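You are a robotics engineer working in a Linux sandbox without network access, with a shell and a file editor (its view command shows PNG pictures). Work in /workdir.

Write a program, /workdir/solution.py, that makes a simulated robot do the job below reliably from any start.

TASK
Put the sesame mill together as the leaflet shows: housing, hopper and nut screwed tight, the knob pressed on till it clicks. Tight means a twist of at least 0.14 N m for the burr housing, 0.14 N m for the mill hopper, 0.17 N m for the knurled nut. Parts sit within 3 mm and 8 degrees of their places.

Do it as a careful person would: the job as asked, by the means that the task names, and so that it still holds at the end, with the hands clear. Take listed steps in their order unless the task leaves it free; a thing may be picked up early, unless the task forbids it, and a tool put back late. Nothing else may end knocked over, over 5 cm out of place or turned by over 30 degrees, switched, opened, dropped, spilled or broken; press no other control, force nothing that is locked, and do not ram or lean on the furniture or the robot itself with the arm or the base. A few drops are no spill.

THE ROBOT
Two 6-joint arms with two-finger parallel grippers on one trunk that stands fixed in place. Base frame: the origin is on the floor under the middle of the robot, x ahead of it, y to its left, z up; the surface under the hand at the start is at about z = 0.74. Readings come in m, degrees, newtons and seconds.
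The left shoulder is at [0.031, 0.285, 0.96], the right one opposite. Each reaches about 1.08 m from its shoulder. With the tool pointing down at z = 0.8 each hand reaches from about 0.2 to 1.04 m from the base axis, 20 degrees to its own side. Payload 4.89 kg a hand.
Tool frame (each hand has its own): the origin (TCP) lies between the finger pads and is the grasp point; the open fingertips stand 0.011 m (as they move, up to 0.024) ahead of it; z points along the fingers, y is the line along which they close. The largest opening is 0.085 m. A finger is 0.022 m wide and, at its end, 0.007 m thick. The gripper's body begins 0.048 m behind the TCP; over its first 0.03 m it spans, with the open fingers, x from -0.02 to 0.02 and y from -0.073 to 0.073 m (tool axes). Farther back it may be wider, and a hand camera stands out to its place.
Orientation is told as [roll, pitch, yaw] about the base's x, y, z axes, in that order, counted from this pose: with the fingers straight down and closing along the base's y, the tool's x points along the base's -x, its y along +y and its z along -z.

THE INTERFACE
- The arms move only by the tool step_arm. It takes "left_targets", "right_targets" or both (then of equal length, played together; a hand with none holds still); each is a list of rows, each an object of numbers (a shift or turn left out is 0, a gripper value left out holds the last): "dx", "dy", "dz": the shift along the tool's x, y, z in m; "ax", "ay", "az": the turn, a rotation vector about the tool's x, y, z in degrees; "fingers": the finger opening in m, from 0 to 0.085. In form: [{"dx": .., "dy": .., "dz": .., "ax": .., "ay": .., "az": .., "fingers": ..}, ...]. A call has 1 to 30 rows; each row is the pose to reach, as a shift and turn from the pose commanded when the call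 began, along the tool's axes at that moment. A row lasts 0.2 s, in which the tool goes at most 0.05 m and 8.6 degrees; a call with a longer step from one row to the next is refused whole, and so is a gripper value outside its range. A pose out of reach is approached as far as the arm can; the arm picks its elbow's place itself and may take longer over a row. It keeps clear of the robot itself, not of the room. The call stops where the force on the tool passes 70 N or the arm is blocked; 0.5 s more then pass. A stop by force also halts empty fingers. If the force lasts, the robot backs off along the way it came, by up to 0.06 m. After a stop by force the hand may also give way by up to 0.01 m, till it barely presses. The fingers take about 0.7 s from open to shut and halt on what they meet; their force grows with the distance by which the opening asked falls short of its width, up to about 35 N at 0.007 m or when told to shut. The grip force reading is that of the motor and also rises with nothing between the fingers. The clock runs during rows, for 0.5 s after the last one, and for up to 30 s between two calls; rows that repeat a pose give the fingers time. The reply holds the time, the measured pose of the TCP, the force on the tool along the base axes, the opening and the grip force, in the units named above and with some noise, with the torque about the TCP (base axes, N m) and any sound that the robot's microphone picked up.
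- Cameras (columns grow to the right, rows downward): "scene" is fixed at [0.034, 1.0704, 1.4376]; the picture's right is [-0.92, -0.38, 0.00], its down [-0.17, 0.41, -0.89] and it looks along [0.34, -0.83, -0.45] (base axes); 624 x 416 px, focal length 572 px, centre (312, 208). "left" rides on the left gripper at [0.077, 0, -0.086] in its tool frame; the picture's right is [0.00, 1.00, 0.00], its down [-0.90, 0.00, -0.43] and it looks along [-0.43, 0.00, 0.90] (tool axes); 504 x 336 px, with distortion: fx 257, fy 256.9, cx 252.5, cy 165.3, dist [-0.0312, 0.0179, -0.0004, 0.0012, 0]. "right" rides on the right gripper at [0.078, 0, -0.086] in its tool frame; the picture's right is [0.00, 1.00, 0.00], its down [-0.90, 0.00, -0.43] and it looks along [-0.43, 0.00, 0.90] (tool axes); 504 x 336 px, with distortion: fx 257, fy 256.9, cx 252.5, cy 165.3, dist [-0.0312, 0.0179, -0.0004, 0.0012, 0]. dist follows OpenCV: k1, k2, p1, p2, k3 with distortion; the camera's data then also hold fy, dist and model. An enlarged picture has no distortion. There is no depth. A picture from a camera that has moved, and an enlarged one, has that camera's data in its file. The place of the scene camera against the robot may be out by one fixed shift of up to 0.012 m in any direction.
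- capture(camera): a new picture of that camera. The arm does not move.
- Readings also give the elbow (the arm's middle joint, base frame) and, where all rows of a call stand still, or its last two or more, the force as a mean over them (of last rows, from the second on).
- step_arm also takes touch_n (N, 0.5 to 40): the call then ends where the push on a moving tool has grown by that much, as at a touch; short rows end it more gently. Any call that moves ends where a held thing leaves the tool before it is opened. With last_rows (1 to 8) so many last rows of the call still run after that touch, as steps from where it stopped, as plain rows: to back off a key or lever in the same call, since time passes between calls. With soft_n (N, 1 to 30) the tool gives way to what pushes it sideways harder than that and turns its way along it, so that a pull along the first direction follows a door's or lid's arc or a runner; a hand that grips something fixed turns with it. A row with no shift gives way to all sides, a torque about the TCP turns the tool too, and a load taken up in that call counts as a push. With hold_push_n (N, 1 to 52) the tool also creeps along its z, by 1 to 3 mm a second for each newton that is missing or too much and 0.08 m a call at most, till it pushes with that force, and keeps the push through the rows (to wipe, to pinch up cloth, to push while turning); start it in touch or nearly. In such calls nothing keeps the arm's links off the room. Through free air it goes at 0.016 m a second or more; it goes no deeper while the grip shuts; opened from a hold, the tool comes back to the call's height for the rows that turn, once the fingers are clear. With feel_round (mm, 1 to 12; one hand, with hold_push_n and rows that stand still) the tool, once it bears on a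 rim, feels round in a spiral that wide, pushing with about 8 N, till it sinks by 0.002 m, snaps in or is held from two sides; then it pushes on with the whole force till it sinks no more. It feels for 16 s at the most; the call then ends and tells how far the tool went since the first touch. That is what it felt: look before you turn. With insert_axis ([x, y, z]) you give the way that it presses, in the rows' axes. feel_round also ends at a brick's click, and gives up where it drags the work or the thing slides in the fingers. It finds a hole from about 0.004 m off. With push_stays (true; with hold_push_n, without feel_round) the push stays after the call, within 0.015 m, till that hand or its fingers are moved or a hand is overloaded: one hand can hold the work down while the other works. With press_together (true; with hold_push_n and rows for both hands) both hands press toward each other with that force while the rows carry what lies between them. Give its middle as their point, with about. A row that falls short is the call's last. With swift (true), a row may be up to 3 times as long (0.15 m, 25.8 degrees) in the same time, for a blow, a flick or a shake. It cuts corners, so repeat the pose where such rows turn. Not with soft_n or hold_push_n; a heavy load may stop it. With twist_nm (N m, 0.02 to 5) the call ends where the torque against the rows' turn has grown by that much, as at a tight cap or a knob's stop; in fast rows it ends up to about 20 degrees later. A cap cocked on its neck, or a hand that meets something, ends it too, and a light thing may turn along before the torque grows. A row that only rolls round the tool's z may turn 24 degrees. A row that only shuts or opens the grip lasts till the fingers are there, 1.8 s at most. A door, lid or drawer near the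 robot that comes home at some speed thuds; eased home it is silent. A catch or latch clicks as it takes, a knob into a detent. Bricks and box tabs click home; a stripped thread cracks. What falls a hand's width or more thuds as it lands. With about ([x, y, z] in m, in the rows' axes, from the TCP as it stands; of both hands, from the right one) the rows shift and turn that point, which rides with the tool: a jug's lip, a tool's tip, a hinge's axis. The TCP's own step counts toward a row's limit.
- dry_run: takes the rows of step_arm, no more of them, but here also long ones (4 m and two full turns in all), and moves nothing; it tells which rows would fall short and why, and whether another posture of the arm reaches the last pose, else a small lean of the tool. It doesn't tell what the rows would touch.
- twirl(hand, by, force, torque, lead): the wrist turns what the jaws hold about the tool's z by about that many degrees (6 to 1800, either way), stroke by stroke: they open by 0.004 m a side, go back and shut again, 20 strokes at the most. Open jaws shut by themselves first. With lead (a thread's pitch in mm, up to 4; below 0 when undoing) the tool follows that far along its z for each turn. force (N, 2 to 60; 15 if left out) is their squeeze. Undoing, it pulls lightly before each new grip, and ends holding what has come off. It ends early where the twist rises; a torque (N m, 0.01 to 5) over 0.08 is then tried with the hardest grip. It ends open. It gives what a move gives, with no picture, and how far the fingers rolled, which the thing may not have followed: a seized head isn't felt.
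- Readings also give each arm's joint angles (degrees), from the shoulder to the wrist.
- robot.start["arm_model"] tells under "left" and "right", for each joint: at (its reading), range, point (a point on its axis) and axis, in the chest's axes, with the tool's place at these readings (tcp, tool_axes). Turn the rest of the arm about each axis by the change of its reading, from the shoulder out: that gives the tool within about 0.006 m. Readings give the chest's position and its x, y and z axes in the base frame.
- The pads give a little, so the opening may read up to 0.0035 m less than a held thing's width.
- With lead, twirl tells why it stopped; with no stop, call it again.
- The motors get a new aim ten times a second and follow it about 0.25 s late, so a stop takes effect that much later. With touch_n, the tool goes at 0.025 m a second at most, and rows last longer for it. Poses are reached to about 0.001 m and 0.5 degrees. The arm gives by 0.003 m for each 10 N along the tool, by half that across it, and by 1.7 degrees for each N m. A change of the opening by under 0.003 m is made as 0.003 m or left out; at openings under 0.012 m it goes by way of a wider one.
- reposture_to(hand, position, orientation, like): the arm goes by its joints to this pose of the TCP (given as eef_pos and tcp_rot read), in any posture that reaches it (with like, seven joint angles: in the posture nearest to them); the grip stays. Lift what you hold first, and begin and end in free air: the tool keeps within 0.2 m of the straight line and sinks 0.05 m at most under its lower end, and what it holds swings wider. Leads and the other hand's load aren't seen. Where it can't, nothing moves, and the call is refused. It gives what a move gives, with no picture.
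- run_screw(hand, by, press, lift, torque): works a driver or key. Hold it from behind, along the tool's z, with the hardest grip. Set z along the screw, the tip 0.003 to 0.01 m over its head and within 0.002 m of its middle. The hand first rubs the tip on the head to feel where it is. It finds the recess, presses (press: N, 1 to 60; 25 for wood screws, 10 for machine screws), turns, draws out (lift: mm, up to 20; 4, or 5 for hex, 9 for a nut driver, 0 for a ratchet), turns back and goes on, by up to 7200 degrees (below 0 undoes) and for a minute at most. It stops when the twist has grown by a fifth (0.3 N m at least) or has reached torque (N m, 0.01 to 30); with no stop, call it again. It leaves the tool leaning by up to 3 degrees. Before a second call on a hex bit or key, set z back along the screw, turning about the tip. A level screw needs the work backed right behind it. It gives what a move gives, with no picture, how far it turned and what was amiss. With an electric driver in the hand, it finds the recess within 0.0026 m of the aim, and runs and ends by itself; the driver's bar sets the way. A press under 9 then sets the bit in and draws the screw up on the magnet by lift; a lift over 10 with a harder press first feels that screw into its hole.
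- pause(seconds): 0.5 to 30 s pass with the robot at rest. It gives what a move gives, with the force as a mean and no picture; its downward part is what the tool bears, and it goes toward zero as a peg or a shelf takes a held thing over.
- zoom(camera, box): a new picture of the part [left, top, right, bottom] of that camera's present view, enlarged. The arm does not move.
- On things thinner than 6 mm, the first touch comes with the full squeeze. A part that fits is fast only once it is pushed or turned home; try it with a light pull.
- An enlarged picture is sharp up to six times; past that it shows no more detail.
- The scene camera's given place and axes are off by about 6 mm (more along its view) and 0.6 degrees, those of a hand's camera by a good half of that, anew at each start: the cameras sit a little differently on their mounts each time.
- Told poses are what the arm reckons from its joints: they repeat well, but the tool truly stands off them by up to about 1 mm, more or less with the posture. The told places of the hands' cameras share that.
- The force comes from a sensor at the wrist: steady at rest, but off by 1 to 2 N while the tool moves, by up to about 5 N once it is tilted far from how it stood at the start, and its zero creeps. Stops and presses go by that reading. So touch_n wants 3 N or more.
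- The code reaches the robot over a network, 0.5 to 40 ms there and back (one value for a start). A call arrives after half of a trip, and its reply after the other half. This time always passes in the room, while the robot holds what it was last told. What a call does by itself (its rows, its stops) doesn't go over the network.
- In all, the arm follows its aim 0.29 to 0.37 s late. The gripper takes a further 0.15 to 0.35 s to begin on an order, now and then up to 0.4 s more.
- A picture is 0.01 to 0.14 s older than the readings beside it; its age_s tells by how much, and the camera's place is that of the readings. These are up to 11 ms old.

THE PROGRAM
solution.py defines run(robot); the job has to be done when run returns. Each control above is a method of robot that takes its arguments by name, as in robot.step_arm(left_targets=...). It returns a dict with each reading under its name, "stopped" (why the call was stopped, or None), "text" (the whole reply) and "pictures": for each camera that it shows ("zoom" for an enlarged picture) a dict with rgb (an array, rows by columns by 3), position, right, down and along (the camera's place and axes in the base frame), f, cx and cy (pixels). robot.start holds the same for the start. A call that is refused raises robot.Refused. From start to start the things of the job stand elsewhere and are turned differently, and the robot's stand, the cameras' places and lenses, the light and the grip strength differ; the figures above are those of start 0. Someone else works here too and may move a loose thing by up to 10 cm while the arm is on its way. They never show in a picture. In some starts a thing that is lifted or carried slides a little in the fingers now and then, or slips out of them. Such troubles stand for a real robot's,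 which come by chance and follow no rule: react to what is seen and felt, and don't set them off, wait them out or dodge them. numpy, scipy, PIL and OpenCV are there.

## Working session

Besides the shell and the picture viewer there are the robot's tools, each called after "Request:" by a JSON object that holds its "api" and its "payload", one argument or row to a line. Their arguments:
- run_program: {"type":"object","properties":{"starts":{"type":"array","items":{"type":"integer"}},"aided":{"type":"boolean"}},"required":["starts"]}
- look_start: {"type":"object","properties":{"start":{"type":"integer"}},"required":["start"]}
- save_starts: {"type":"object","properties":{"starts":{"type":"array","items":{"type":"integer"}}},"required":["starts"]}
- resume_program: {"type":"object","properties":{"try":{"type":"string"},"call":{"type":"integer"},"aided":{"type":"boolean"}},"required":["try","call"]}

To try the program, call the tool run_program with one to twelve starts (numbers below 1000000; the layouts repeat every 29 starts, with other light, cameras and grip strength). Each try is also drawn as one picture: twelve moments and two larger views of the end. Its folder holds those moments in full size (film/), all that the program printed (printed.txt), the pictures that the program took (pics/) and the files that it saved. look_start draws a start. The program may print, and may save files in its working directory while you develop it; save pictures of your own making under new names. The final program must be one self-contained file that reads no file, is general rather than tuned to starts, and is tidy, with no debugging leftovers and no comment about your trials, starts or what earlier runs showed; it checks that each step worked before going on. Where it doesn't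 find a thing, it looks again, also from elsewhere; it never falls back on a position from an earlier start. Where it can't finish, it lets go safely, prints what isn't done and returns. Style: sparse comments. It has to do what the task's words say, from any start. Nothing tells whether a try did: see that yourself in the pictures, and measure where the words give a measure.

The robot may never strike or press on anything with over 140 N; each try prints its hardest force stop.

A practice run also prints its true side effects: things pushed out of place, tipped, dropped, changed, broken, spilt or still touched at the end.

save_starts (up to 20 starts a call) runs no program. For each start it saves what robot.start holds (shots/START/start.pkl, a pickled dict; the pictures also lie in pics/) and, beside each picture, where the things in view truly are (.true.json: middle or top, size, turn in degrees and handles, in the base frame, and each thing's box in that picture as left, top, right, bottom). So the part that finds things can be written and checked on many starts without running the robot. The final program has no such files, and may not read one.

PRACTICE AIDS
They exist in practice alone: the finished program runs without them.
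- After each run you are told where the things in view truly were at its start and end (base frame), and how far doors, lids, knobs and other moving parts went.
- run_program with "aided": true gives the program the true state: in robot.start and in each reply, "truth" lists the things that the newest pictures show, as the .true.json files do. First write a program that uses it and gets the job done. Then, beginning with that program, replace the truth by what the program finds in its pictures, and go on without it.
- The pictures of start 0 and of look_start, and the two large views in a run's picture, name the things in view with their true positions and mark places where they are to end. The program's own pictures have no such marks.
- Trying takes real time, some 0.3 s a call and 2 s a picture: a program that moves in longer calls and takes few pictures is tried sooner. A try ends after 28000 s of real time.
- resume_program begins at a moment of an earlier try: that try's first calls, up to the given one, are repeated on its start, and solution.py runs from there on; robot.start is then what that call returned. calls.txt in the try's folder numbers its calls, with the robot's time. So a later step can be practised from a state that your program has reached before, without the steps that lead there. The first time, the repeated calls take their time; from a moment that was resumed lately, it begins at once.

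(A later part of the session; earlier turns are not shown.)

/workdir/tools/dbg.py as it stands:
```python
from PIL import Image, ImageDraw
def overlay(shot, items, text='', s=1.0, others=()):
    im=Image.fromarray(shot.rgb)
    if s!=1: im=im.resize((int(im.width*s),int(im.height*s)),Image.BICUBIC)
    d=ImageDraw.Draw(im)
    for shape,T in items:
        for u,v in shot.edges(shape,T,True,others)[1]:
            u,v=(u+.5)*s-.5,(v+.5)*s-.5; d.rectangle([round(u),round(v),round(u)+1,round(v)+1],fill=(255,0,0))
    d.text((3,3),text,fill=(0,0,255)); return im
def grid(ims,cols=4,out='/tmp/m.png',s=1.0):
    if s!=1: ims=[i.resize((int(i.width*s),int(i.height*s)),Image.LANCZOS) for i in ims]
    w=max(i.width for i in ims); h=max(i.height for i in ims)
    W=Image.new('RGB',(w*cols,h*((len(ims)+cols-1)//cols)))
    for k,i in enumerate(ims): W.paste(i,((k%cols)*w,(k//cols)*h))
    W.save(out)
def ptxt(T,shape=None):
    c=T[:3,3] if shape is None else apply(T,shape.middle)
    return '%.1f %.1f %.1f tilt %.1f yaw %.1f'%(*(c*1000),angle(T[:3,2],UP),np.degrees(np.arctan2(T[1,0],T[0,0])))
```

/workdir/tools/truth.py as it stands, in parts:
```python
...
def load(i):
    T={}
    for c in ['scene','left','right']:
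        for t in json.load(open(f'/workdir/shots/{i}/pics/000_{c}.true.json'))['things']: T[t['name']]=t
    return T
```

```bash
cd /workdir; cat src/job.py
```

```text
# width, height of the fingertips over the part's foot, directions in which the jaws may close
ROUND = range(0, 360, 15)
GRIPS = {
    'housing': (58, 6, ROUND), 'shaft': (7, 72, range(0, 360, 60)), 'cone': (17, 15, range(0, 360, 60)), 'ring': (40.8, 18, ROUND),
    'sleeve': (15, 25, ROUND), 'hopper': (58, 30, ROUND), 'lid': (58, 8.5, ROUND), 'crank': (19, 3, (90,)),
    'nut': (24, 3.5, ROUND), 'knob': (24, 12, ROUND)}
# height of each part's foot in the finished mill
SEATS = {'cup': 0, 'housing': 38, 'shaft': 39.2, 'cone': 53, 'ring': 52.2, 'sleeve': 79, 'hopper': 60, 'lid': 103, 'crank': 124,
         'nut': 136.5, 'knob': 127.5}


def backed(T, by):
    return T @ pose((0, 0, -by))


def turned(T, centre, degrees):
    """A pose turned about the vertical through centre."""
    return pose(centre, spin(UP, degrees)) @ pose(-centre) @ T


class Job(Scene):
    def __init__(self, robot):
        self.robot = robot
        super().__init__([Hand(robot, 'left'), Hand(robot, 'right')])
        self.left, self.right = self.hands
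        self.mill = ['cup']

    def park(self, hand):
        home = pose((0.42, hand.side * 0.55, self.table + 0.33), DOWN)
        if not np.allclose(hand.aim, home, atol=0.005):
            self.travel(hand, home)

    def hand_for(self, name):
        hand = self.left if self.parts[name][1, 3] > 0 else self.right
        self.park(self.right if hand is self.left else self.left)
        return hand

    def merit(self, hand, G, opening, name):
        """How freely the open hand comes in to a part; below 0 where it does not."""
        poses, balls = [G, backed(G, 0.02), backed(G, 0.05)], self.body(hand, opening, False)
        floor, side = (self.room(hand, poses, balls, solids) / MM for solids in (self.floors(), self.things([name])))
        return min(floor, side) if min(floor, side) < 0.5 else 2 * min(floor, 3) + min(side, 8) + min(hand.links.slack(G), 20) / 5

    def grasps(self, name):
        width, height, directions = GRIPS[name]
        return [self.parts[name] @ pose((0, 0, height * MM + tip(width * MM)), spin(UP, direction - 90) @ DOWN) for direction in directions]

    def take(self, hand, name, grasps):
        width = GRIPS[name][0] * MM
        options = [(self.merit(hand, G, width + spare, name) + spare / 0.008 - angle(G[:3, 0], DOWN[:, 0]) / 90, G, width + spare)
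                   for G in grasps for spare in (0.018, 0.01)]
        merit, G, opening = max(options, key=lambda option: option[0])
        part = apply(inv(G) @ self.parts[name], balls_of(name)[:, :3])
        above = backed(G, tip(opening) - part[:, 2].min() + 0.01)
        self.travel(hand, above, opening)
        hand.settle(above)
        hand.follow([G], touch_n=4, rest=1)
        hand.settle(G)
        hand.grip(0)
        held = inv(hand.now) @ self.parts.pop(name)
        print('[%d] gripped' % COUNT[0], name, hand.opening, 'merit %.1f' % merit, ptxt(hand.now @ pose(axes=DOWN)))  # DEV
        self.loads[hand] = name, held
        hand.follow([shifted(hand.aim, UP * 0.025)], pace=0.5, rest=1)

    def let_go(self, hand, spare=0.012):
        name, held = self.loads.pop(hand)
        self.parts[name] = hand.now @ held
        hand.grip(GRIPS[name][0] * MM + spare)
        hand.aim = hand.now
        part = apply(held, balls_of(name)[:, :3])
        hand.follow([backed(hand.aim, tip(hand.opening) - part[:, 2].min() + 0.008)], pace=0.5)

    def stand_up(self, hand, name):
        """Takes a lying part with the hand leaning one way, and sets it down on its foot with the hand leaning the other."""
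        T, width, shape = self.parts[name], GRIPS[name][0] * MM, SHAPES[name]
        T = self.parts[name] = pose(T[:3, 3], posture(tilt_of(T), np.degrees(np.arctan2(T[1, 2], T[0, 2]))))
        spot = apply(T, shape.middle)
        plans = []
        for slant, flip in ((58, 180), (54, 180), (50, 180), (25, 0), (30, 0), (35, 0)):
            reach = 0.011 * np.sin(np.radians(slant)) + shape.height * 0.5 - 0.009
            grasps = [T @ backed(pose((depth * MM, 0, reach), facing(0, slant) @ spin(UP, flip)), tip(width)) for depth in range(5, -5, -1)]
            G = max(grasps, key=lambda G: self.merit(hand, G, width + 0.01, name))
            ease = self.merit(hand, G, width + 0.01, name)
            for yaw in range(0, 360, 30):
                P = pose((*spot[:2], self.level(spot)), spin(UP, yaw)) @ inv(T) @ G
                plans.append((min(ease, self.merit(hand, P, width + 0.012, name)) - angle(G[:3, 0], P[:3, 0]) / 200, G, P))
        merit, G, P = max(plans, key=lambda plan: plan[0])
        print('stand up', merit, ptxt(G @ pose(axes=DOWN)), ptxt(P @ pose(axes=DOWN)))  # DEV
        self.take(hand, name, [G])
        self.travel(hand, shifted(P, UP * 0.015))
        self.inspect(hand)
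        hand.follow([shifted(P, -UP * 0.003)], touch_n=3)
        self.let_go(hand)

    def level(self, point):
        on_board = any(board.distance(np.array([[*point[:2], self.table]]))[0] < 0 for board in self.floors()[1:])
        return self.table + on_board * BOARD[2]

    def fetch(self, name):
        hand = self.hand_for(name)
        self.locate(hand, name)
        if tilt_of(self.parts[name]) > 40:
            self.stand_up(hand, name)
            self.locate(hand, name)
        self.take(hand, name, self.grasps(name))
        return hand

    def inspect(self, hand):
        """Measures how the part sits in the fingers."""
        name, held = self.loads[hand]
        shape = SHAPES[name]
        shot = hand.shoot(apply(hand.now @ held, shape.middle), shape.reach + 0.004)
        T = fit(shape, shot.tool @ held, [shot], [0.7, 0.7, 1, 1, 1.5, 2], bool(shape.period), frame=shot.tool[:3, :3])
        note('held', name, [shot], T, 'match %.2f %s -> %s' % (match(shape, T, [shot]), ptxt(pose(axes=DOWN) @ held), ptxt(pose(axes=DOWN) @ inv(shot.tool) @ T)))  # DEV
        self.loads[hand] = name, inv(shot.tool) @ T

    def seat(self, name, yaw=0.0):
        return pose(self.parts['cup'][:3, 3] + UP * SEATS[name] * MM, spin(UP, yaw))

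    def top(self):
        return max(SEATS[name] * MM + SHAPES[name].height for name in self.mill)

    def others(self, name):
        return [(SHAPES[other], self.parts[other]) for other in self.mill if other != name]

    def sight(self, hand, yaw, point):
        """Brings the camera over a point of the mill, with the held part beside it."""
        name, held = self.loads[hand]
        axes = facing(yaw)
        drop = apply(held, balls_of(name)[:, :3])[:, 2].max()
        self.travel(hand, pose(np.r_[point[:2], self.table + self.top() + drop + 0.018] - axes @ [0.058, 0, 0], axes))

    def measure_mill(self, hand):
        widest = next(name for name in ('lid', 'hopper', 'housing', 'cup') if name in self.mill)
        shape, T, others = SHAPES[widest], self.parts[widest], self.others(widest)
        shot = hand.shoot(apply(T, UP * shape.height), 0.036)
        found = slide(shape, T, shot, 0.008, others=others)[1]
        for name in self.mill:
            self.parts[name] = shifted(self.parts[name], found[:3, 3] - T[:3, 3])
        T, others = found, self.others(widest)
        found = fit(shape, T, [shot], [2, 2, 0.2, 0.05, 0.05, 0.1], others=others)
        if shape.period:
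            found = fit(shape, find_key(shape, found, [shot], others), [shot], [1, 1, 0.2, 0.05, 0.05, 3], True, others, (0.7, 0.4, 0.3))
        note('mill', widest, [shot], found, 'match %.2f' % match(shape, found, [shot], others=others))  # DEV
        for name in self.mill:
            self.parts[name] = shifted(self.parts[name], (found[:3, 3] - T[:3, 3]) * [1, 1, 0])
        self.parts[widest][:3, :3] = spin(UP, yaw_of(found))

    def measure_shaft(self, hand):
        shape, others = SHAPES['tip'], []
        T = self.seat('shaft', yaw_of(self.parts['shaft']))
        shot = hand.shoot(apply(T, UP * shape.height), 0.01)
        T = slide(shape, T, shot, 0.005, 0.25 * MM)[1]
        T = fit(shape, T, [shot], [1, 1, 0.1, 0.05, 0.05, 0.1], spreads=(0.5, 0.3, 0.2))
        T = fit(shape, find_key(shape, T, [shot]), [shot], [1, 1, 0.1, 0.05, 0.05, 5], True, spreads=(0.3, 0.2, 0.15))
        note('shaft', 'tip', [shot], T, 'match %.2f' % match(shape, T, [shot], True))  # DEV
        foot = self.seat('shaft')[:3, 3]
        axis = unit(apply(T, UP * shape.height) - foot)
        self.parts['shaft'] = pose(foot, spin(np.cross(UP, axis), 180 / np.pi) @ spin(UP, yaw_of(T)))

    def tool_yaw(self, hand, part_yaw, period, wanted=0.0):
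        """The tool's yaw, nearest the wanted one, that brings the held part to a yaw."""
        return wanted + wrap(part_yaw - yaw_of(pose(axes=DOWN) @ self.loads[hand][1]) - wanted, period)

    def target(self, hand, seat, yaw):
        """The tool pose with about this yaw that holds the part upright at seat."""
        held = self.loads[hand][1]
        return pose(seat, spin(UP, yaw + yaw_of(pose(axes=DOWN) @ held))) @ inv(held)

    def lower(self, hand, goal, entry, aside=np.zeros(3), short=-0.002, touch=5):
        """Lowers the part from entry over the goal till it touches; returns the height that is left."""
        above = shifted(goal, aside + UP * (entry + 0.005))
        self.travel(hand, above)
        hand.settle(above)
        hand.follow([shifted(goal, aside + UP * (entry - 0.012)), shifted(goal, UP * short)] if entry > 0.02 else [shifted(goal, UP * short)], touch_n=touch, rest=1)
        print('[%d] lowered' % COUNT[0], self.loads[hand][0], 'left %.1f' % ((hand.now[2, 3] - goal[2, 3]) / MM), hand.force)  # DEV
        return hand.now[2, 3] - goal[2, 3]

    def check(self, hand, name):
        shape, others = SHAPES[name], self.others(name)
        T = self.seat(name, yaw_of(self.parts[name])) if name != 'knob' else self.parts[name]
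        shot = hand.shoot(apply(T, shape.middle), shape.reach + 0.008)
        poses = [fit(shape, shifted(T, UP * up * MM), [shot], [0.3, 0.3, 3, 0.5, 0.5, 1], others=others, spreads=(1, 0.6, 0.3)) for up in (0, 2.5, 5, 8, 12)]
        found = max(poses, key=lambda P: match(shape, P, [shot], others=others))
        note('check', name, [shot], found, 'match %.2f up %.1f' % (match(shape, found, [shot], others=others), (found[2, 3] - T[2, 3]) / MM))  # DEV
        self.parts[name] = T
        self.mill.append(name)

    def screw(self, hand, name, start, end, push, twist):
        """Turns the held part home in strokes between two yaws; the push keeps the mill from turning along."""
        width = GRIPS[name][0] * MM
        centre = apply(hand.now @ self.loads[hand][1], np.zeros(3))
        total = 0  # DEV
        for stroke in range(30):
            hand.follow([hand.aim] * 3, hold_push_n=push)
            yaw = yaw_of(hand.now @ pose(axes=DOWN))
            sweep = (yaw - end + 20) % 360 - 20
            path = [turned(hand.aim, centre, -a) for a in np.linspace(0, sweep, int(sweep / 8) + 2)[1:]]
            stopped = None
            for first in range(0, len(path), 30):
                stopped = stopped or hand.follow(path[first:first + 30], hold_push_n=push, twist_nm=twist)
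            total += (yaw - yaw_of(hand.now @ pose(axes=DOWN)) + 20) % 360 - 20  # DEV
            print('[%d] stroke' % COUNT[0], round(total), 'foot %.1f' % (((hand.now @ self.loads[hand][1])[2, 3] - self.seat(name)[2, 3]) / MM), hand.force, hand.torque, hand.opening)  # DEV
            if stopped:
                break
            height = hand.now[2, 3]
            hand.follow([backed(hand.aim, push * 0.45 * MM)], rest=1)
            hand.grip(width + 0.01)
            hand.aim = hand.now
            here = pose((*centre[:2], height), facing(yaw_of(hand.now @ pose(axes=DOWN))))
            hand.follow([here])
            hand.follow([turned(here, centre, (start - end) * k / 2) for k in (1, 2)], rest=1)
            hand.settle(pose(here[:3, 3], facing(start)))
            hand.grip(0)
            part = pose((*centre[:2], height - apply(self.loads[hand][1], np.zeros(3))[2]))
            self.loads[hand] = name, inv(hand.now) @ part
        for k in range(3):  # DEV
            hand.follow([turned(hand.aim, centre, -1)], rest=2, hold_push_n=push)  # DEV
            print('   more', hand.force, hand.torque, ptxt(hand.now @ pose(axes=DOWN)))  # DEV
        hand.follow([backed(hand.aim, push * 0.45 * MM)], rest=1)

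    def screw_on(self, name):
        hand = self.fetch(name)
        self.sight(hand, 0, self.parts['cup'][:3, 3])
        self.measure_mill(hand)
        self.inspect(hand)
        self.lower(hand, self.target(hand, self.seat(name)[:3, 3], 0), self.top() - SEATS[name] * MM)
        snapshot(self, name + '_on')  # DEV
        self.screw(hand, name, 110, -110, 18, 0.18)
        self.let_go(hand)
        self.check(hand, name)

    def set_in(self, name):
        hand = self.fetch(name)
        mate = {'cone': 'shaft', 'crank': 'shaft', 'ring': 'housing'}.get(name)
        wanted = self.tool_yaw(hand, 110, 360) if name == 'crank' else 0
        period = SHAPES[mate].period if mate else 0
        yaw = self.tool_yaw(hand, yaw_of(self.parts[mate]), period, wanted) if mate else 0
        self.sight(hand, yaw, self.parts['cup'][:3, 3])
        self.measure_mill(hand)
        aside = np.zeros(3)
        if name in ('cone', 'sleeve', 'lid', 'crank'):
            self.measure_shaft(hand)
            aside = self.parts['shaft'][:3, 2] * [1, 1, 0] * 0.1
        self.inspect(hand)
        yaw = self.tool_yaw(hand, yaw_of(self.parts[mate]), period, yaw) if mate else 0
        goal = self.target(hand, self.seat(name)[:3, 3], yaw)
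        palm = self.table + self.top() + 0.0015 - (goal[2, 3] + 0.048) if name != 'shaft' else -1
        self.lower(hand, goal, self.top() - SEATS[name] * MM, aside, max(palm, -0.002))
        self.let_go(hand)
        self.check(hand, name)

    def screw_nut(self):
        hand = self.fetch('nut')
        helper = self.right if hand is self.left else self.left
        direction = yaw_of(self.parts['crank'])
        yaw = wrap(direction)
        self.sight(hand, yaw, self.parts['cup'][:3, 3])
        self.measure_mill(hand)
        self.measure_shaft(hand)
        self.inspect(hand)
        goal = self.target(hand, apply(self.parts['shaft'], UP * 0.1) * [1, 1, 0] + UP * self.seat('nut')[2, 3], yaw)
        self.lower(hand, goal, 0.011)
        snapshot(self, 'nut_on')  # DEV
        hold = backed(pose(apply(self.parts['crank'], np.array([0.057, 0, 0.002])), facing(direction - 180, 52)), 0.014)
        above = backed(hold, 0.05)
        self.travel(helper, above, 0.04)
        helper.follow([hold], touch_n=4)
        helper.grip(0)
        print('holder', helper.opening, helper.force)  # DEV
        snapshot(self, 'nut_held')  # DEV
        for k in range(3):
            hand.call('twirl', hand=hand.name, by=900, force=15, torque=0.25, lead=1)
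            print('[%d] twirl' % COUNT[0], ptxt(hand.now @ pose(axes=DOWN)), hand.force, hand.torque, hand.opening, hand.reply['text'].split('chest axes')[1].split('\n')[1:])  # DEV
            if hand.reply['stopped'] or 'twist' in hand.reply['text']:
                break
        hand.aim = hand.now
        snapshot(self, 'nut_tight')  # DEV
        self.let_go(hand)
        helper.grip(0.04)
        helper.aim = helper.now
        helper.follow([above], pace=0.5)
        self.check(hand, 'nut')
        self.park(helper)

    def press_knob(self):
        hand = self.fetch('knob')
        pin = apply(self.parts['crank'], np.array([PIN, 0, 0.0035]))
        self.sight(hand, 0, pin)
        shape = SHAPES['crank']
        shot = hand.shoot(pin, 0.03)
        T = fit(shape, self.parts['crank'], [shot], [1, 1, 0.2, 0.1, 0.1, 3], True, self.others('crank'))
        note('pin', 'crank', [shot], T)  # DEV
        self.parts['crank'] = T
        self.inspect(hand)
        goal = self.target(hand, apply(T, np.array([PIN, 0, 0.0035])), 0)
        self.lower(hand, goal, 0.016)
        snapshot(self, 'knob_on')  # DEV
        for push in (8, 14, 20, 26, 32):
            hand.follow([hand.aim] * 5, hold_push_n=push)
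            print('[%d] press' % COUNT[0], push, 'left %.1f' % ((hand.now[2, 3] - goal[2, 3]) / MM), hand.force, ptxt(hand.now @ pose(axes=DOWN)), hand.reply['text'].split('\n')[-2:])  # DEV
        hand.follow([backed(hand.aim, 0.014)], rest=1)
        self.inspect(hand)
        self.let_go(hand)
        self.check(hand, 'knob')
```

```bash
cd /workdir; ls runs; cat exp/e9.py; cut -c1-170 runs/022_start18/printed.txt | tail -120
```

```text
003_start0
004_start0
005_start0
006_start0
007_start18
008_start0
008_start1
008_start10
008_start11
008_start2
008_start3
008_start4
008_start5
008_start6
008_start7
008_start8
008_start9
009_start18
010_start18
011_start18
012_start18
013_start18
014_start18
015_start18
016_start18
017_start18
018_start18
019_start18
020_start18
021_start18
022_start18
023_start18
024_start18
025_start18
026_start18
027_start18
028_start18
def heard(R):
    return [l for l in R.reply['text'].split('\n') if 'heard' in l]


def main(robot):
    job = Job(robot)
    restore(job)
    L, R = job.hands
    direction = yaw_of(job.parts['crank'])
    hold = backed(pose(apply(job.parts['crank'], np.array([0.057, 0, 0.0])), facing(direction - 180, 52)), 0.014)
    job.travel(L, backed(hold, 0.05), 0.04)
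    L.follow([hold], touch_n=4)
    L.grip(0.016)
    centre = (R.now @ job.loads[R][1])[:3, 3]
    print('centre', centre, 'dir', direction)

    def truth(tag=None):
        shot = L.shoot(centre + UP * -0.006, 0.016)
        if tag:
            note('side', tag, [shot], None)
        t = {t['name']: t for t in robot.capture(camera='left')['truth']}
        return ' '.join('%s%.0f/%.0f/%s' % (k[0], t[NAMES[k]]['yaw'], t[NAMES[k]]['centre'][2] * 1000, t[NAMES[k]]['tilt']) for k in ('nut', 'shaft', 'crank') if NAMES[k] in t)
    print(truth('0'))
    total = 0
    done = False
    z0 = R.now[2, 3]
    for stroke in range(20):
        y0 = yaw_of(R.now @ pose(axes=DOWN))
        sweep = (y0 - 0 + 20) % 360 - 20
        if total < 1600:
            R.follow([R.aim @ pose((0, 0, sweep / 360 * MM), spin(UP, sweep))], rest=1)
            total += sweep
            print('%.0f' % total, R.torque[2], R.force[2], '%.1f' % (R.now[2, 3] * 1000), truth('%.0f' % total))
        else:
            for k in range(int(round(sweep / 10))):
                R.follow([R.aim @ pose((0, 0, 10 / 360 * MM), spin(UP, 10))], pace=0.2, rest=1)
                total += 10
                print('%.0f' % total, R.torque[2], *heard(R), end=' | ')
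                done = done or R.torque[2] > 0.3
            print(truth('%.0f' % total))
            if done:
                break
        R.grip(0.034)
        R.aim = R.now
        here = pose((*centre[:2], z0 - total / 360 * MM), facing(0))
        R.follow([here])
        R.follow([here @ pose(axes=spin(UP, -80)), here @ pose(axes=spin(UP, -160))], rest=1)
        R.grip(0)
        snapshot(job, 's%d' % stroke)
centre [ 0.62579291 -0.07435067  0.88128162] dir 90.5208193543325
[311] side 0  
n-79/890/1 s-90/833/1 c91/869/9
[314] side 90  
90 0.03 0.3 908.2 n-170/890/2 s-97/833/2 c92/871/5
[319] snapshot s0
[321] side 250  
250 0.0 0.3 907.3 n33/889/2 s-105/833/2 c92/873/2
[326] snapshot s1
[328] side 410  
410 0.02 0.2 907.4 n-127/889/2 s-107/833/2 c93/873/2
[333] snapshot s2
[335] side 571  
571 0.02 0.9 906.7 n73/888/2 s-107/833/2 c93/873/2
[340] snapshot s3
[342] side 731  
731 0.01 0.1 905.8 n-88/888/2 s-107/833/2 c93/873/2
[347] snapshot s4
[349] side 891  
891 0.01 0.9 906.0 n112/887/2 s-107/833/2 c93/873/2
[354] snapshot s5
[356] side 1051  
1051 0.02 0.8 904.6 n-48/887/2 s-107/833/2 c93/873/2
[361] snapshot s6
[363] side 1211  
1211 0.03 1.8 905.7 n151/887/2 s-106/833/2 c94/873/2
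[368] snapshot s7
[370] side 1371  
1371 0.01 0.4 905.2 n-10/886/2 s-106/833/2 c93/873/2
[375] snapshot s8
[377] side 1531  
1531 0.01 0.1 903.8 n-170/886/2 s-106/833/2 c94/873/2
[382] snapshot s9
[384] side 1691  
1691 -0.01 0.1 903.6 n31/885/2 s-106/833/2 c94/873/2
[389] snapshot s10
1701 0.01 | 1711 -0.02 | 1721 0.03 | 1731 0.03 | 1741 0.01 | 1751 0.02 | 1761 0.01 | 1771 0.02 | 1781 -0.01 | 1791 0.03 | 1801 0.01 | 1811 0.02 | 1821 0.04 | 1831 0.02 | 
n-129/885/1 s-108/833/1 c93/873/1
[411] snapshot s11
1861 0.0 | 1871 0.01 | 1881 0.01 | 1891 0.01 | 1901 0.0 | 1911 0.01 | 1921 0.01 | 1931 0.03 | 1941 0.02 | 1951 0.01 | 1961 0.02 | 1971 0.01 | 1981 0.02 | 1991 0.01 | 2001
n72/884/1 s-109/833/1 c93/873/1
[433] snapshot s12
2021 0.01 | 2031 0.01 | 2041 0.02 | 2051 0.01 | 2061 0.01 | 2071 0.02 | 2081 0.0 | 2091 0.0 | 2101 0.01 | 2111 0.01 | 2121 0.02 | 2131 0.01 | 2141 -0.01 | 2151 0.03 | 216
n-87/884/2 s-108/833/2 c94/873/2
[455] snapshot s13
2181 0.01 | 2191 0.04 | 2201 0.03 | 2211 0.04 | 2221 0.04 | 2231 0.06 | 2241 0.05 | 2251 0.05 | 2261 0.07 | 2271 0.05 | 2281 0.07 | 2291 0.07 | 2301 0.1 | 2311 0.07 | 232
n113/883/2 s-112/833/2 c93/873/2
[477] snapshot s14
2341 0.08 | 2351 0.08 | 2361 0.09 | 2371 0.15 | 2381 0.13 | 2391 0.11 | 2401 0.09 | 2411 0.12 | 2421 0.12 | 2431 0.25 | 2441 0.34 | 2451 0.25 | 2461 0.23 | 2471 0.31 | 24
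n6/883/1 s-118/833/1 c88/872/1
```

```bash
cd /workdir; cut -c1-260 runs/027_start18/printed.txt | tail -60; echo ------; cut -c1-260 runs/019_start18/printed.txt | grep -i -n -A40 "lowered nut" | head -70
```

```text
calibrate right 7 [ -2.12   0.33  -0.47   0.67   3.23  -1.96 622.91 -77.56 785.47] 0.277
[20] locate shaft (640.0 159.0 748.9 t0.0>-99 y29.1) match 0.70 free (640.0 159.2 749.0 t0.2>-114 y-0.0)
[24] locate cone (606.3 292.6 749.5 t0.0>11 y-22.7) match 0.50 free (605.8 292.8 749.8 t1.2>-47 y0.0)
[33] gripped cone 0.0181 merit 19.6 (606.4 292.4 788.3 t0.0>0 y7.2)
[35] held cone (606.6 292.0 771.8 t2.0>1 y-22.5) match 0.46 (-0.1 0.2 -38.8 t0.0>4 y-29.9) -> (0.3 -0.4 -41.2 t2.0>-7 y-29.7)
[40] lowered cone left 0.1 [0.1 0.2 0.3]
[47] locate nut (570.6 -325.3 748.1 t0.0>173 y0.0) match 0.76 free (571.0 -325.5 748.0 t2.0>158 y-0.0)
[56] gripped nut 0.0237 merit 20.2 (570.6 -325.7 775.6 t0.3>0 y0.2)
[58] held nut (571.4 -326.3 772.8 t2.3>-166 y-0.0) match 0.60 (0.1 0.4 -27.5 t0.3>180 y-0.2) -> (1.1 -0.4 -27.8 t2.5>-168 y-0.2)
[61] holder 0.0181 n-170/782[774, 790]/0 s-94/803[749, 856]/0
[65] STOP stopped in row 2 (right hand): the force on the tool changed by as much as was asked; the commanded pose now lies on the row's line, as far along as the tool got
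[65] lowered nut left 4.0 [-0.4  0.3  1.6]
n-80/860[851, 868]/0 s-94/803[749, 856]/0
90 0.02 -0.4 n-171/859[851, 868]/0 s-109/803[749, 856]/0
250 0.02 -0.3 n30/859[851, 867]/0 s-110/803[749, 856]/0
410 0.01 0.5 n-129/859[850, 867]/0 s-110/803[749, 856]/0
570 0.01 0.0 n72/858[850, 866]/0 s-110/803[749, 856]/0
730 0.01 0.3 n-86/858[849, 866]/0 s-110/803[749, 856]/0
890 0.01 -0.1 n115/857[849, 866]/0 s-110/803[749, 856]/0
1050 0.03 0.6 n-43/857[848, 865]/1 s-110/803[749, 856]/1
1210 0.01 -0.1 n158/856[848, 865]/0 s-110/803[749, 856]/0
1370 0.04 0.6 n-1/856[848, 864]/0 s-110/803[749, 856]/0
1530 0.03 1.0 n-159/855[847, 864]/1 s-110/803[749, 857]/1
1690 0.03 0.6 n42/855[847, 863]/0 s-110/803[749, 856]/0
1850 0.02 0.0 n-117/855[846, 863]/0 s-111/803[749, 856]/0
2010 0.01 0.4 n84/854[846, 863]/0 s-110/803[749, 856]/0
2015 0.01 |2020 -0.01 |2025 -0.01 |2030 0.02 |2035 0.03 |2040 0.0 |2045 0.0 |2050 0.0 |2056 0.02 |2060 0.02 |2066 0.02 |2070 0.02 |2076 0.03 |2080 0.02 |2086 0.03 |2090 0.03 |2096 0.04 |2100 0.03 |2106 0.03 |2110 0.01 |2116 0.02 |2120 0.02 |2126 0.01 |2130 0.0
2176 0.03 |2180 0.04 |2186 0.05 |2190 0.02 |2196 0.03 |2200 -0.02 |2206 -0.03 |2210 0.01 |2216 -0.02 |2220 -0.01 |2226 -0.01 |2230 0.01 |2236 0.0 |2240 0.01 |2246 0.04 |2250 0.04 |2256 -0.01 |2260 -0.03 |2266 -0.04 |2270 -0.01 |2276 -0.02 |2280 -0.02 |2286 0.0
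2336 0.0 |2340 0.01 |2346 -0.01 |2350 -0.01 |2356 0.01 |2360 0.01 |2366 0.05 |2370 0.04 |2376 0.03 |2380 -0.03 |2386 -0.03 |2390 -0.02 |2396 0.0 |2400 -0.02 |2406 -0.04 |2410 0.0 |2416 -0.01 |2420 0.01 |2426 0.04 |2430 0.06 |2436 -0.01 |2440 -0.03 |2446 -0.04 
2496 0.04 |2500 0.03 |2506 0.0 |2510 -0.02 |2516 -0.05 |2520 -0.01 |2526 0.0 |2530 0.03 |2536 -0.01 |2540 0.0 |2546 -0.03 |2550 0.03 |2556 0.02 |2560 0.02 |2566 -0.02 |2570 -0.04 |2576 -0.03 |2580 -0.02 |2586 -0.01 |2590 -0.02 |2596 0.0 |2600 -0.02 |2606 0.0 |
back -0.01 n179/854[845 | back 0.0 n-176/854[84 | back -0.03 n-171/854[84 | back -0.08 n-166/854[84 | back -0.03 n-161/854[84 | back 0.0 n-157/854[84 | back 0.0 n-151/854[84 | back 0.01 n-147/854[84 | back 0.0 n-142/854[84 | back -0.02 n-137/854[84 | back -0.0
------
7:[40] lowered nut left 4.0 [0.6 0.8 1.6]
8-[43] holder (645.6 168.9 808.3 t51.9>61 y-119.8) F [-3.5  1.5  1.7] T [ 0.07 -0.33  0.09] w 7.0
9-n-80/860 s-94/803
10-90 0.0 -0.3 878.2 n-170/860 s-94/803 | 260 0.01 1.0 878.5 n20/859 s-93/803 | 430 0.03 0.2 877.9 n-150/859 s-93/803 | 600 0.03 0.0 877.8 n40/858 s-93/803 | 770 0.02 0.2 877.2 n-130/858 s-93/803 | 941 0.05 -0.1 876.7 n59/857 s-93/803 | 1111 0.02 1.6 876.6 n-112/
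11-1803 0.0 | 1813 0.0 | 1823 0.09 | 1833 0.07 | 1843 0.03 | 1853 0.02 | 1863 0.04 | 1873 0.04 | 1883 0.05 | 1893 0.04 | 1903 0.04 | 1913 0.04 | 1923 0.04 | 1933 0.03 | 1943 0.05 | 1953 0.06 | 1963 0.09 | n117/854 s-92/803
12-
13-1973 0.03 | 1983 0.03 | 1993 0.01 | 2003 0.0 | 2013 0.03 | 2023 0.04 | 2033 0.05 | 2043 0.02 | 2053 0.02 | 2063 0.03 | 2073 0.01 | 2083 0.01 | 2093 0.04 | 2103 0.04 | 2113 0.03 | 2123 0.01 | 2133 0.01 | n-49/854 s-92/803
14-
15-2143 0.1 | 2153 0.15 | 2163 0.27 | 2173 0.23 | 2183 0.19 | 2193 0.1 | 2203 0.07 | 2213 -0.03 | 2223 0.1 | 2233 0.21 | 2243 0.17 | 2253 0.1 | 2263 0.1 | 2273 0.03 | 2283 0.12 | 2293 0.2 | 2303 0.16 | n146/854 s130/803
16-back -0.05 | back -0.13 | back -0.2 | back -0.18 | back -0.17 | back -0.09 | back -0.06 | back -0.04 | back -0.18 | back -0.21 | n-117/854 s-133/803
17-[192] locate housing (463.0 236.9 748.9 t0.0>60 y-16.5) match 0.74 free (463.0 236.9 749.0 t0.0>-4 y90.0)
18-[201] gripped housing 0.0577 merit 20.2 (463.0 236.8 774.0 t0.4>-58 y-1.2)
19-[204] mill cup (622.5 -77.6 739.5 t0.0>4 y0.0) match 0.64
20-[205] held housing (680.8 -78.1 802.2 t0.5>140 y-15.4) match 0.70 (0.1 -0.1 -25.1 t0.4>124 y-15.3) -> (0.1 -0.6 -25.6 t0.6>144 y-15.2)
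21-[210] STOP stopped in row 2 (right hand): the force on the tool changed by as much as was asked; the commanded pose now lies on the row's line, as far along as the tool got
22-[210] lowered housing left 4.4 [-0.1  0.5  1.1]
23-110 0.02 807.1 h55/797 c53/763
24-330 0.04 806.3 h-164/795 c41/763
25-430 0.03 805.6 h96/794 c40/763
26-435 0.05  | 440 0.04  | 445 0.02  | 450 0.03  | 455 0.01 h70/794 c39/763 | 460 0.03  | 465 0.25  | 470 0.4  | 475 0.38  | 480 0.38 h44/794 c29/763 | 485 0.39  | 490 0.33  | 495 0.25  | 500 0.21  | 505 0.4 h19/794 c17/763 | 510 0.33  | 515 0.39  | 520 0.44  | 5
```

```bash
cd /workdir; ls runs/022_start18 runs/022_start18/film start0 start0/pics; cat runs/018_start18/printed.txt | cut -c1-400 | tail -30; cat exp/e3.py
```

```text
runs/022_start18:
calls.txt
film
film.png
log.pkl
pics
printed.txt
solution.py
state_s0.pkl
state_s1.pkl
state_s10.pkl
state_s11.pkl
state_s12.pkl
state_s13.pkl
state_s14.pkl
state_s2.pkl
state_s3.pkl
state_s4.pkl
state_s5.pkl
state_s6.pkl
state_s7.pkl
state_s8.pkl
state_s9.pkl

runs/022_start18/film:
00_415s.png
01_438s.png
02_465s.png
03_518s.png
04_546s.png
05_579s.png
06_612s.png
07_645s.png
08_680s.png
09_757s.png
10_798s.png
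11_809s.png

start0:
pics

start0/pics:
000_left.json
000_left.png
000_right.json
000_right.png
000_scene.json
000_scene.png
[467] holder (627.2 -7.8 871.6 t51.7>87 y-93.1) F [-2.   1.   2.5] T [ 0.16 -0.14  0.21] w 15.9
step 3
109 0.12 0.0237 n27 c84 | 106 0.13 0.0237 n24 c84 | 103 0.13 0.0237 n21 c84 | 100 0.14 0.0237 n18 c84 | 97 0.25 0.0237 n16 c84 | 94 0.31 0.0237 n15 c83 | 92 0.34 0.0237 n14 c83 | 89 0.37 0.0237 n14 c83 | 85 0.13 0.0237 n11 c85 | 82 0.13 0.0237 n8 c84 | 79 0.15 0.0237 n5 c85 | 76 0.1 0.0237 n2 c85 | 73 0.33 0.0237 n0 c83 | 70 0.3 0.0241 n-1 c84 | 67 0.27 0.0241 n0 c84 | 64 0.2 0.0241 n0 c84 | 61 0.
step -4
8 -0.02 0.0237 n1 c85 | 12 -0.14 0.0237 n4 c87 | 15 -0.22 0.0237 n6 c88 | 19 -0.29 0.0237 n7 c89 | 24 -0.12 0.0237 n12 c88 | 28 -0.06 0.0237 n16 c88 | 32 -0.12 0.0237 n20 c88 | 36 -0.12 0.0237 n23 c88 | 40 -0.11 0.0237 n27 c88 | 44 -0.13 0.0237 n32 c88 | 48 -0.1 0.0237 n36 c88 | 51 -0.29 0.0237 n38 c89 | 
def main(robot):
    job = Job(robot)
    steps = ['cal', 'housing', 'shaft', 'cone', 'ring', 'sleeve', 'hopper', 'lid', 'crank', 'nut', 'knob']
    if STATE:
        restore(job)
        steps = [s for s in steps[1:] if s not in job.mill]
    else:
        true_survey(job)
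    for step in steps:
        if step == 'cal':
            for hand, other in (job.hands, job.hands[::-1]):
                job.park(other)
                job.calibrate(hand)
        elif step in ('housing', 'hopper'):
            job.screw_on(step)
        elif step == 'nut':
            job.screw_nut()
        elif step == 'knob':
            job.press_knob()
        else:
            job.set_in(step)
        snapshot(job, step)
    for hand in job.hands:
        job.park(hand)
```

View /workdir/runs/022_start18/film.png

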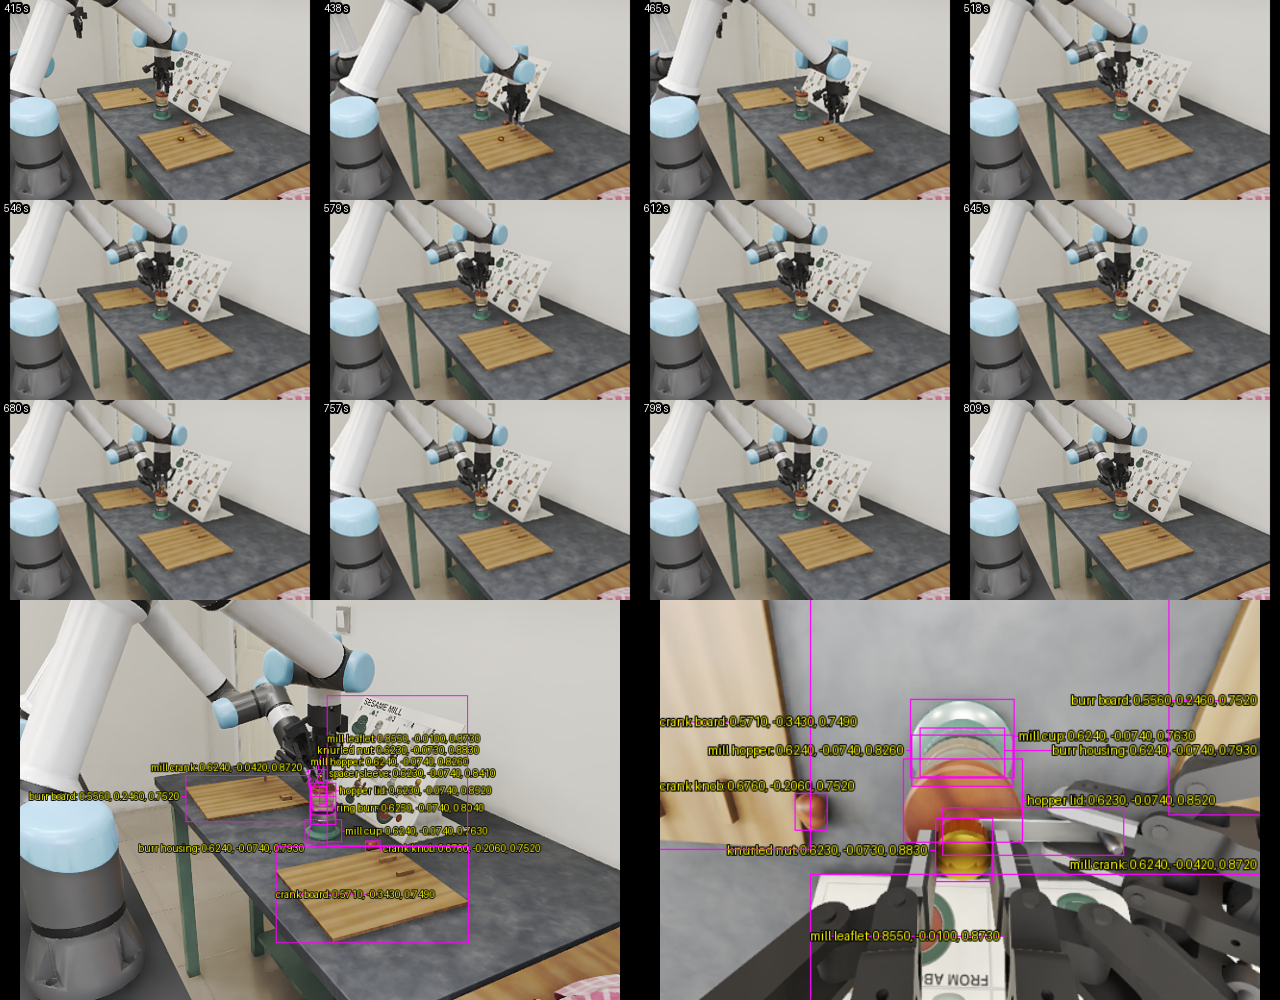

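```bash
cd /workdir; cat tools/showlog.py; python - <<'E'
import pickle
for r in ('022','027','028','023'):
    L=pickle.load(open(f'runs/{r}_start18/log.pkl','rb'))
    print(r,[(l[1],l[2]) for l in L])
E
cat exp/e12.py; cut -c1-300 runs/028_start18/printed.txt | tail -40
```

```text
import sys,pickle
src=''.join(open(f'/workdir/src/{p}.py').read() for p in ['kin','shapes','vision'])
exec(src); exec(open('/workdir/tools/dbg.py').read())
def mk(d):
    s=Shot.__new__(Shot); s.__dict__.update(d); s.cache={}; return s
def loadlog(run):
    import glob
    f=glob.glob(f'/workdir/runs/{run}*/log.pkl')[0] if not run.startswith('/') else run
    return [(n,tag,name,[mk(d) for d in shots],T,text) for n,tag,name,shots,T,text in pickle.load(open(f,'rb'))]
if __name__=='__main__':
    import argparse,re
    a=argparse.ArgumentParser(); a.add_argument('run',nargs='+'); a.add_argument('-k',default=''); a.add_argument('-c',type=int,default=3); a.add_argument('-s',type=float,default=1); a.add_argument('-n',action='store_true')
    a=a.parse_args(); ims=[]
    for run in a.run:
      for n,tag,name,shots,T,text in loadlog(run):
        lab=f'{n} {tag} {name}'
        if re.search(a.k,lab):
            for s in shots: ims.append(overlay(s,[(SHAPES[name],T)] if name in SHAPES and T is not None and not a.n else [],run[-7:]+' '+lab+' '+text[:12]))
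    print(len(ims)); grid(ims,a.c,s=a.s)
022 [('side', '0'), ('side', '90'), ('side', '250'), ('side', '410'), ('side', '571'), ('side', '731'), ('side', '891'), ('side', '1051'), ('side', '1211'), ('side', '1371'), ('side', '1531'), ('side', '1691'), ('side', '1851'), ('side', '2011'), ('side', '2171'), ('side', '2331'), ('side', '2491')]
027 [('locate', 'shaft'), ('locate', 'cone'), ('held', 'cone'), ('locate', 'nut'), ('held', 'nut')]
028 []
023 []
def main(robot):
    job = Job(robot)
    print([l for l in robot.start['text'].split('\n') if not l.startswith(('left', 'right', 'chest'))])
    restore(job)
    L, R = job.hands
    direction = yaw_of(job.parts['crank'])
    hold = backed(pose(apply(job.parts['crank'], np.array([0.057, 0, 0.0])), facing(direction - 180, 52)), 0.014)
    job.travel(L, backed(hold, 0.05), 0.04)
    L.follow([hold], touch_n=4)
    L.grip(0.016)
    centre = (R.now @ job.loads[R][1])[:3, 3]

    def truth():
        t = {t['name']: t for t in robot.capture(camera='left')['truth']}
        return ' '.join('%s%.0f/%.0f%s/%s' % (k[0], t[NAMES[k]]['yaw'], t[NAMES[k]]['centre'][2] * 1000, [round(z * 1000) for z in t[NAMES[k]]['foot_top_z']], t[NAMES[k]]['tilt']) for k in ('nut', 'shaft', 'crank') if NAMES[k] in t)

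    def pull(tag):
        print(tag, truth())
        A = R.aim
        R.follow([shifted(A, UP * 0.0025)], rest=2)
        print('   pulled', truth(), R.force[2])
        R.follow([A], rest=1)
    total = 0
    z0 = R.now[2, 3]
    pull(0)
    for sweeps, start in (((90,), 160), ((160,), 160), ((160,), 0), ((-80, -80), 0), ((-80, -80), 0), ((-40, -30, -20, -20, -20), None)):
        for sweep in sweeps:
            R.follow([R.aim @ pose((0, 0, sweep / 360 * MM), spin(UP, sweep))], rest=1)
            total += sweep
            if sweep < 0:
                pull(total)
        if start is None:
            break
        R.grip(0.034)
        R.aim = R.now
        here = pose((*centre[:2], z0 - total / 360 * MM), facing(yaw_of(R.now @ pose(axes=DOWN))))
        R.follow([here, pose(here[:3, 3], facing(80)), pose(here[:3, 3], facing(start))], rest=1)
        R.grip(0)
['t: 489.9', "stopped in row 2 (right hand): the force on the tool changed by as much as was asked; the commanded pose now lies on the row's line, as far along as the tool got"]
0 n-79/890[881, 898]/1 s-90/833[779, 887]/1 c91/869[853, 885]/9
   pulled n-79/892[883, 901]/1 s-90/835[781, 889]/1 c91/871[855, 887]/9 -1.5
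330 n-46/889[880, 897]/0 c94/870[857, 884]/6
   pulled n-46/891[882, 899]/0 c94/872[858, 886]/6 -1.9
250 n34/889[881, 898]/1 s-77/833[779, 887]/1 c95/871[859, 884]/5
   pulled n34/890[882, 899]/1 s-77/834[780, 888]/1 c95/872[860, 885]/4 -1.5
170 n112/889[881, 898]/1 c94/872[861, 883]/2
   pulled n112/890[882, 899]/1 s-73/834[780, 888]/1 c94/873[862, 884]/2 -2.5
90 n-167/889[881, 898]/1 s-69/833[779, 887]/1 c94/872[863, 882]/1
   pulled n-168/891[882, 899]/1 s-69/834[780, 888]/1 c94/874[864, 884]/1 -1.8
50 n-127/890[881, 898]/1 s-68/833[779, 887]/1 c95/872[862, 882]/1
   pulled n-127/891[882, 900]/1 s-68/834[780, 888]/1 c95/874[863, 884]/1 -1.9
20 n-97/890[881, 898]/1 s-68/833[779, 887]/1 c95/872[862, 882]/1
   pulled n-97/891[883, 900]/1 s-68/835[781, 889]/1 c95/874[863, 884]/2 -2.4
0 n-78/890[881, 898]/1 s-67/833[779, 887]/1 c95/872[862, 883]/2
   pulled n-78/891[882, 900]/2 s-68/834[780, 888]/2 c94/873[863, 884]/2 -1.2
-20 n-58/890[881, 898]/1 s-67/833[779, 887]/1 c94/872[862, 883]/2
   pulled n-58/891[882, 900]/1 s-67/834[780, 888]/1 c94/873[863, 884]/2 -1.7
-40 n-38/890[881, 899]/2 s-68/833[779, 887]/1 c94/872[862, 882]/2
   pulled n-38/892[883, 900]/2 s-69/833[779, 887]/1 c94/872[862, 883]/2 -1.1
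```

```bash
cd /workdir; python tools/showlog.py 022 -k "side (0|1851|2011|2171|2331|2491)$" -c 3 -s 0.9 -n
```

```text
6
```

View /tmp/m.png

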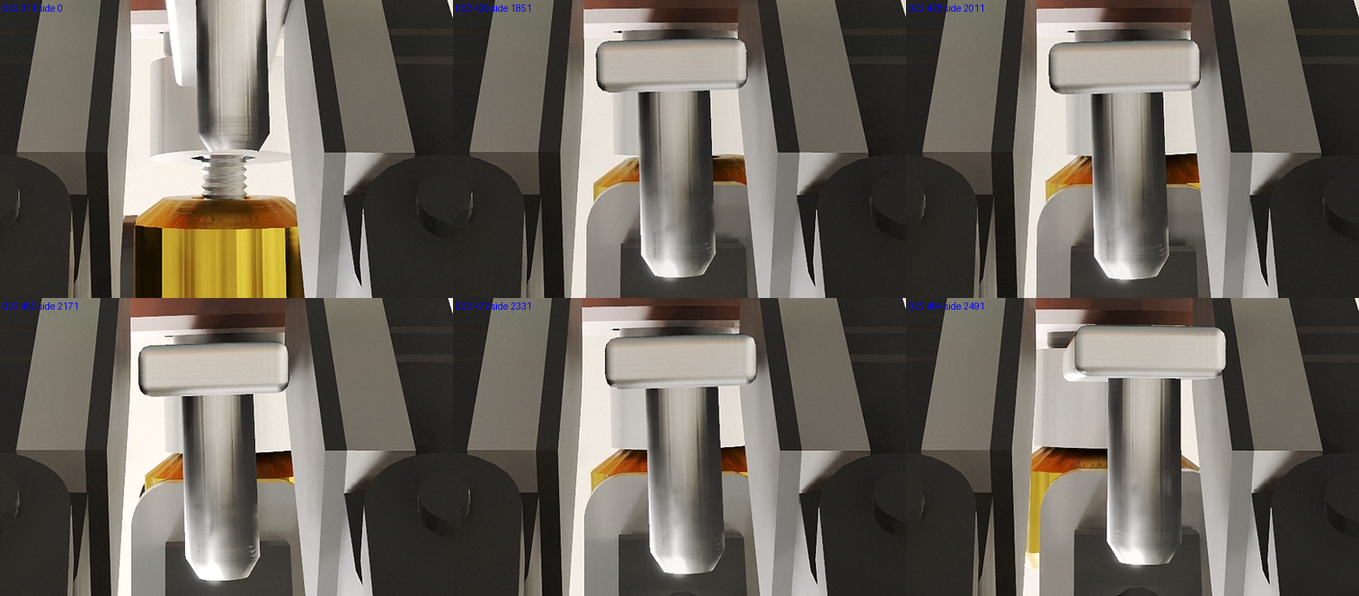

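```bash
cd /workdir; ls runs/014_start18; grep -n "" runs/014_start18/printed.txt | cut -c1-200 | head -40; sed -n 280,312p runs/014_start18/calls.txt | cut -c1-200
```

```text
calls.txt
film
film.png
log.pkl
pics
printed.txt
solution.py
state_crank.pkl
state_knob.pkl
state_knob_on.pkl
state_nut.pkl
state_nut_held.pkl
state_nut_on.pkl
state_nut_tight.pkl
1:[263] locate crank (665.9 -279.7 759.5 t0.0>128 y-93.8) match 0.69 free (666.0 -279.8 759.5 t0.7>120 y-0.0)
2:[272] gripped crank 0.0189 merit 19.2 (665.8 -279.9 786.8 t0.1>-49 y-93.7)
3:[276] mill lid (625.1 -78.0 843.9 t0.0>-83 y-0.4) match 0.81
4:[277] shaft tip (624.8 -77.2 779.3 t0.0>18 y30.9) match 0.48
5:[278] held crank (627.4 -19.7 905.1 t0.6>-110 y86.4) match 0.62 (-0.2 0.1 -27.3 t0.1>-135 y-0.1) -> (0.3 0.1 -27.9 t0.4>161 y-0.9)
6:[283] lowered crank left -0.6 [-0.3  0.6  2.7]
7:[286] check crank (625.2 -77.6 868.8 t0.0>95 y90.5) match 0.27 up 4.7
8:[286] snapshot crank
9:[290] locate nut (570.6 -325.0 749.4 t0.0>171 y-0.0) match 0.72 free (571.0 -325.3 749.3 t2.0>137 y-0.0)
10:[299] gripped nut 0.0237 merit 20.2 (570.7 -325.3 775.9 t0.1>135 y-0.3)
11:[302] mill lid (624.9 -77.6 843.8 t0.0>-107 y-0.4) match 0.68
12:[303] shaft tip (625.4 -74.7 779.3 t0.0>-139 y20.5) match 0.45
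13:[304] held nut (624.3 -19.1 902.8 t1.2>-113 y90.6) match 0.67 (-0.1 0.3 -26.5 t0.1>-45 y0.3) -> (1.1 0.0 -26.9 t1.6>159 y0.3)
14:[307] STOP stopped in row 2 (right hand): the force on the tool changed by as much as was asked; the commanded pose now lies on the row's line, as far along as the tool got
15:[307] lowered nut left 4.7 [0.3 0.6 1.1]
16:[307] snapshot nut_on
17:holder 0.0126 [0.4 0.5 3.1]
18:[310] snapshot nut_held
19:[311] twirl (624.4 -76.2 906.9 t0.7>124 y-90.0) [-0.2  1.  -0.1] [-0.15 -0.05  0.  ] 0.0359 ['fingers rolled: 900.0', 'strokes: 6']
20:[312] twirl (622.9 -75.7 904.8 t0.9>111 y-89.3) [0.1 0.2 1.1] [0.01 0.02 0.01] 0.0366 ['fingers rolled: 900.0', 'strokes: 6']
21:[313] STOP the twist at the wrist rose to the torque asked for
22:[313] twirl (623.2 -74.6 905.1 t0.9>122 y38.0) [-0.2  0.2  0.5] [-0.01 -0.06 -0.02] 0.0359 ['fingers rolled: 98.0', 'strokes: 3', 'stopped: the twist at the wrist rose to the torque asked for']
23:[313] snapshot nut_tight
24:[318] check nut (624.5 -76.8 876.8 t0.0>-163 y38.3) match 0.24 up 0.1
25:[319] snapshot nut
26:[323] locate knob (690.6 -207.0 750.3 t83.5>179 y-173.2) match 0.85 free (690.6 -207.0 750.3 t83.5>179 y-173.2)
27:stand up 15.895374719189862 (664.6 -206.4 776.6 t29.5>179 y-1.2) (687.3 -186.6 769.0 t54.0>60 y60.0)
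28:[332] gripped knob 0.0237 merit 19.8 (664.8 -207.2 776.9 t29.6>179 y-1.2)
29:[335] held knob (676.5 -206.2 756.3 t1.0>-176 y-120.4) match 0.77 (9.3 0.7 -35.8 t53.9>180 y-179.9) -> (9.8 -0.3 -34.0 t54.4>179 y179.6)
30:[336] STOP stopped in row 1 (right hand): the force on the tool changed by as much as was asked; the commanded pose now lies on the row's line, as far along as the tool got
31:[342] locate knob (675.7 -207.6 740.9 t0.0>12 y0.0) match 0.87 free (675.3 -207.6 741.1 t1.2>3 y0.0)
32:[351] gripped knob 0.0241 merit 20.2 (675.7 -208.2 777.3 t0.1>-180 y0.2)
33:[354] pin crank (623.5 -77.7 864.1 t0.0>109 y90.6) 
34:[355] held knob (682.5 -9.7 911.8 t0.7>150 y-0.0) match 0.76 (-0.0 0.6 -36.4 t0.1>0 y-0.2) -> (0.2 -0.1 -36.0 t0.9>150 y-0.2)
35:[360] lowered knob left 0.1 [-0.7  0.4  3.2]
36:[360] snapshot knob_on
37:[361] press 8 left -0.3 [-0.5  0.7  7.5] (624.6 -9.2 903.3 t0.7>-63 y0.2) ['chest position: [-0.0001, 0.0001, 0.9599]', 'chest axes: [[1.0, 0.0, 0.0001], [0.0, 1.0, 0.0], [-0.0001, 0.0, 1.0]]']
38:[362] press 14 left -1.1 [-0.6  2.1 13.2] (624.7 -8.8 902.5 t0.8>-83 y0.2) ['chest position: [-0.0002, 0.0001, 0.9599]', 'chest axes: [[1.0, 0.0, 0.0003], [0.0, 1.0, 0.0], [-0.0003, 0.0, 1.0]]']
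39:[363] press 20 left -4.0 [ 0.3  0.9 15.8] (624.9 -7.9 899.6 t0.7>-90 y0.2) ['chest position: [-0.0003, 0.0001, 0.9599]', 'chest axes: [[1.0, 0.0, 0.0003], [0.0, 1.0, 0.0], [-0.0003, 0.0, 1.0]]']
40:[364] press 26 left -10.5 [-0.5  1.9 20.3] (625.0 -7.7 893.1 t0.7>-90 y0.2) ['chest axes: [[1.0, 0.0, 0.0004], [0.0, 1.0, -0.0001], [-0.0004, 0.0001, 1.0]]', 'heard: snap']
280 452.2 s step_arm
281 453.2 s step_arm
282 454.3 s step_arm
283 456.4 s step_arm
284 457.7 s step_arm
285 458.6 s step_arm
286 458.6 s zoom
287 465.2 s step_arm
288 465.2 s zoom
289 466.9 s step_arm
290 467.0 s zoom
291 469.1 s step_arm
292 470.2 s step_arm
293 471.3 s step_arm
294 472.4 s step_arm
295 474.1 s step_arm
296 475.2 s step_arm
297 476.3 s step_arm
298 477.3 s step_arm
299 478.8 s step_arm
300 480.1 s step_arm
301 484.7 s step_arm
302 484.7 s zoom
303 484.8 s zoom
304 484.8 s zoom
305 487.4 s step_arm
306 488.4 s step_arm
307 489.9 s step_arm
308 495.0 s step_arm
309 497.7 s step_arm
310 499.0 s step_arm
311 553.2 s twirl
312 617.0 s twirl
```

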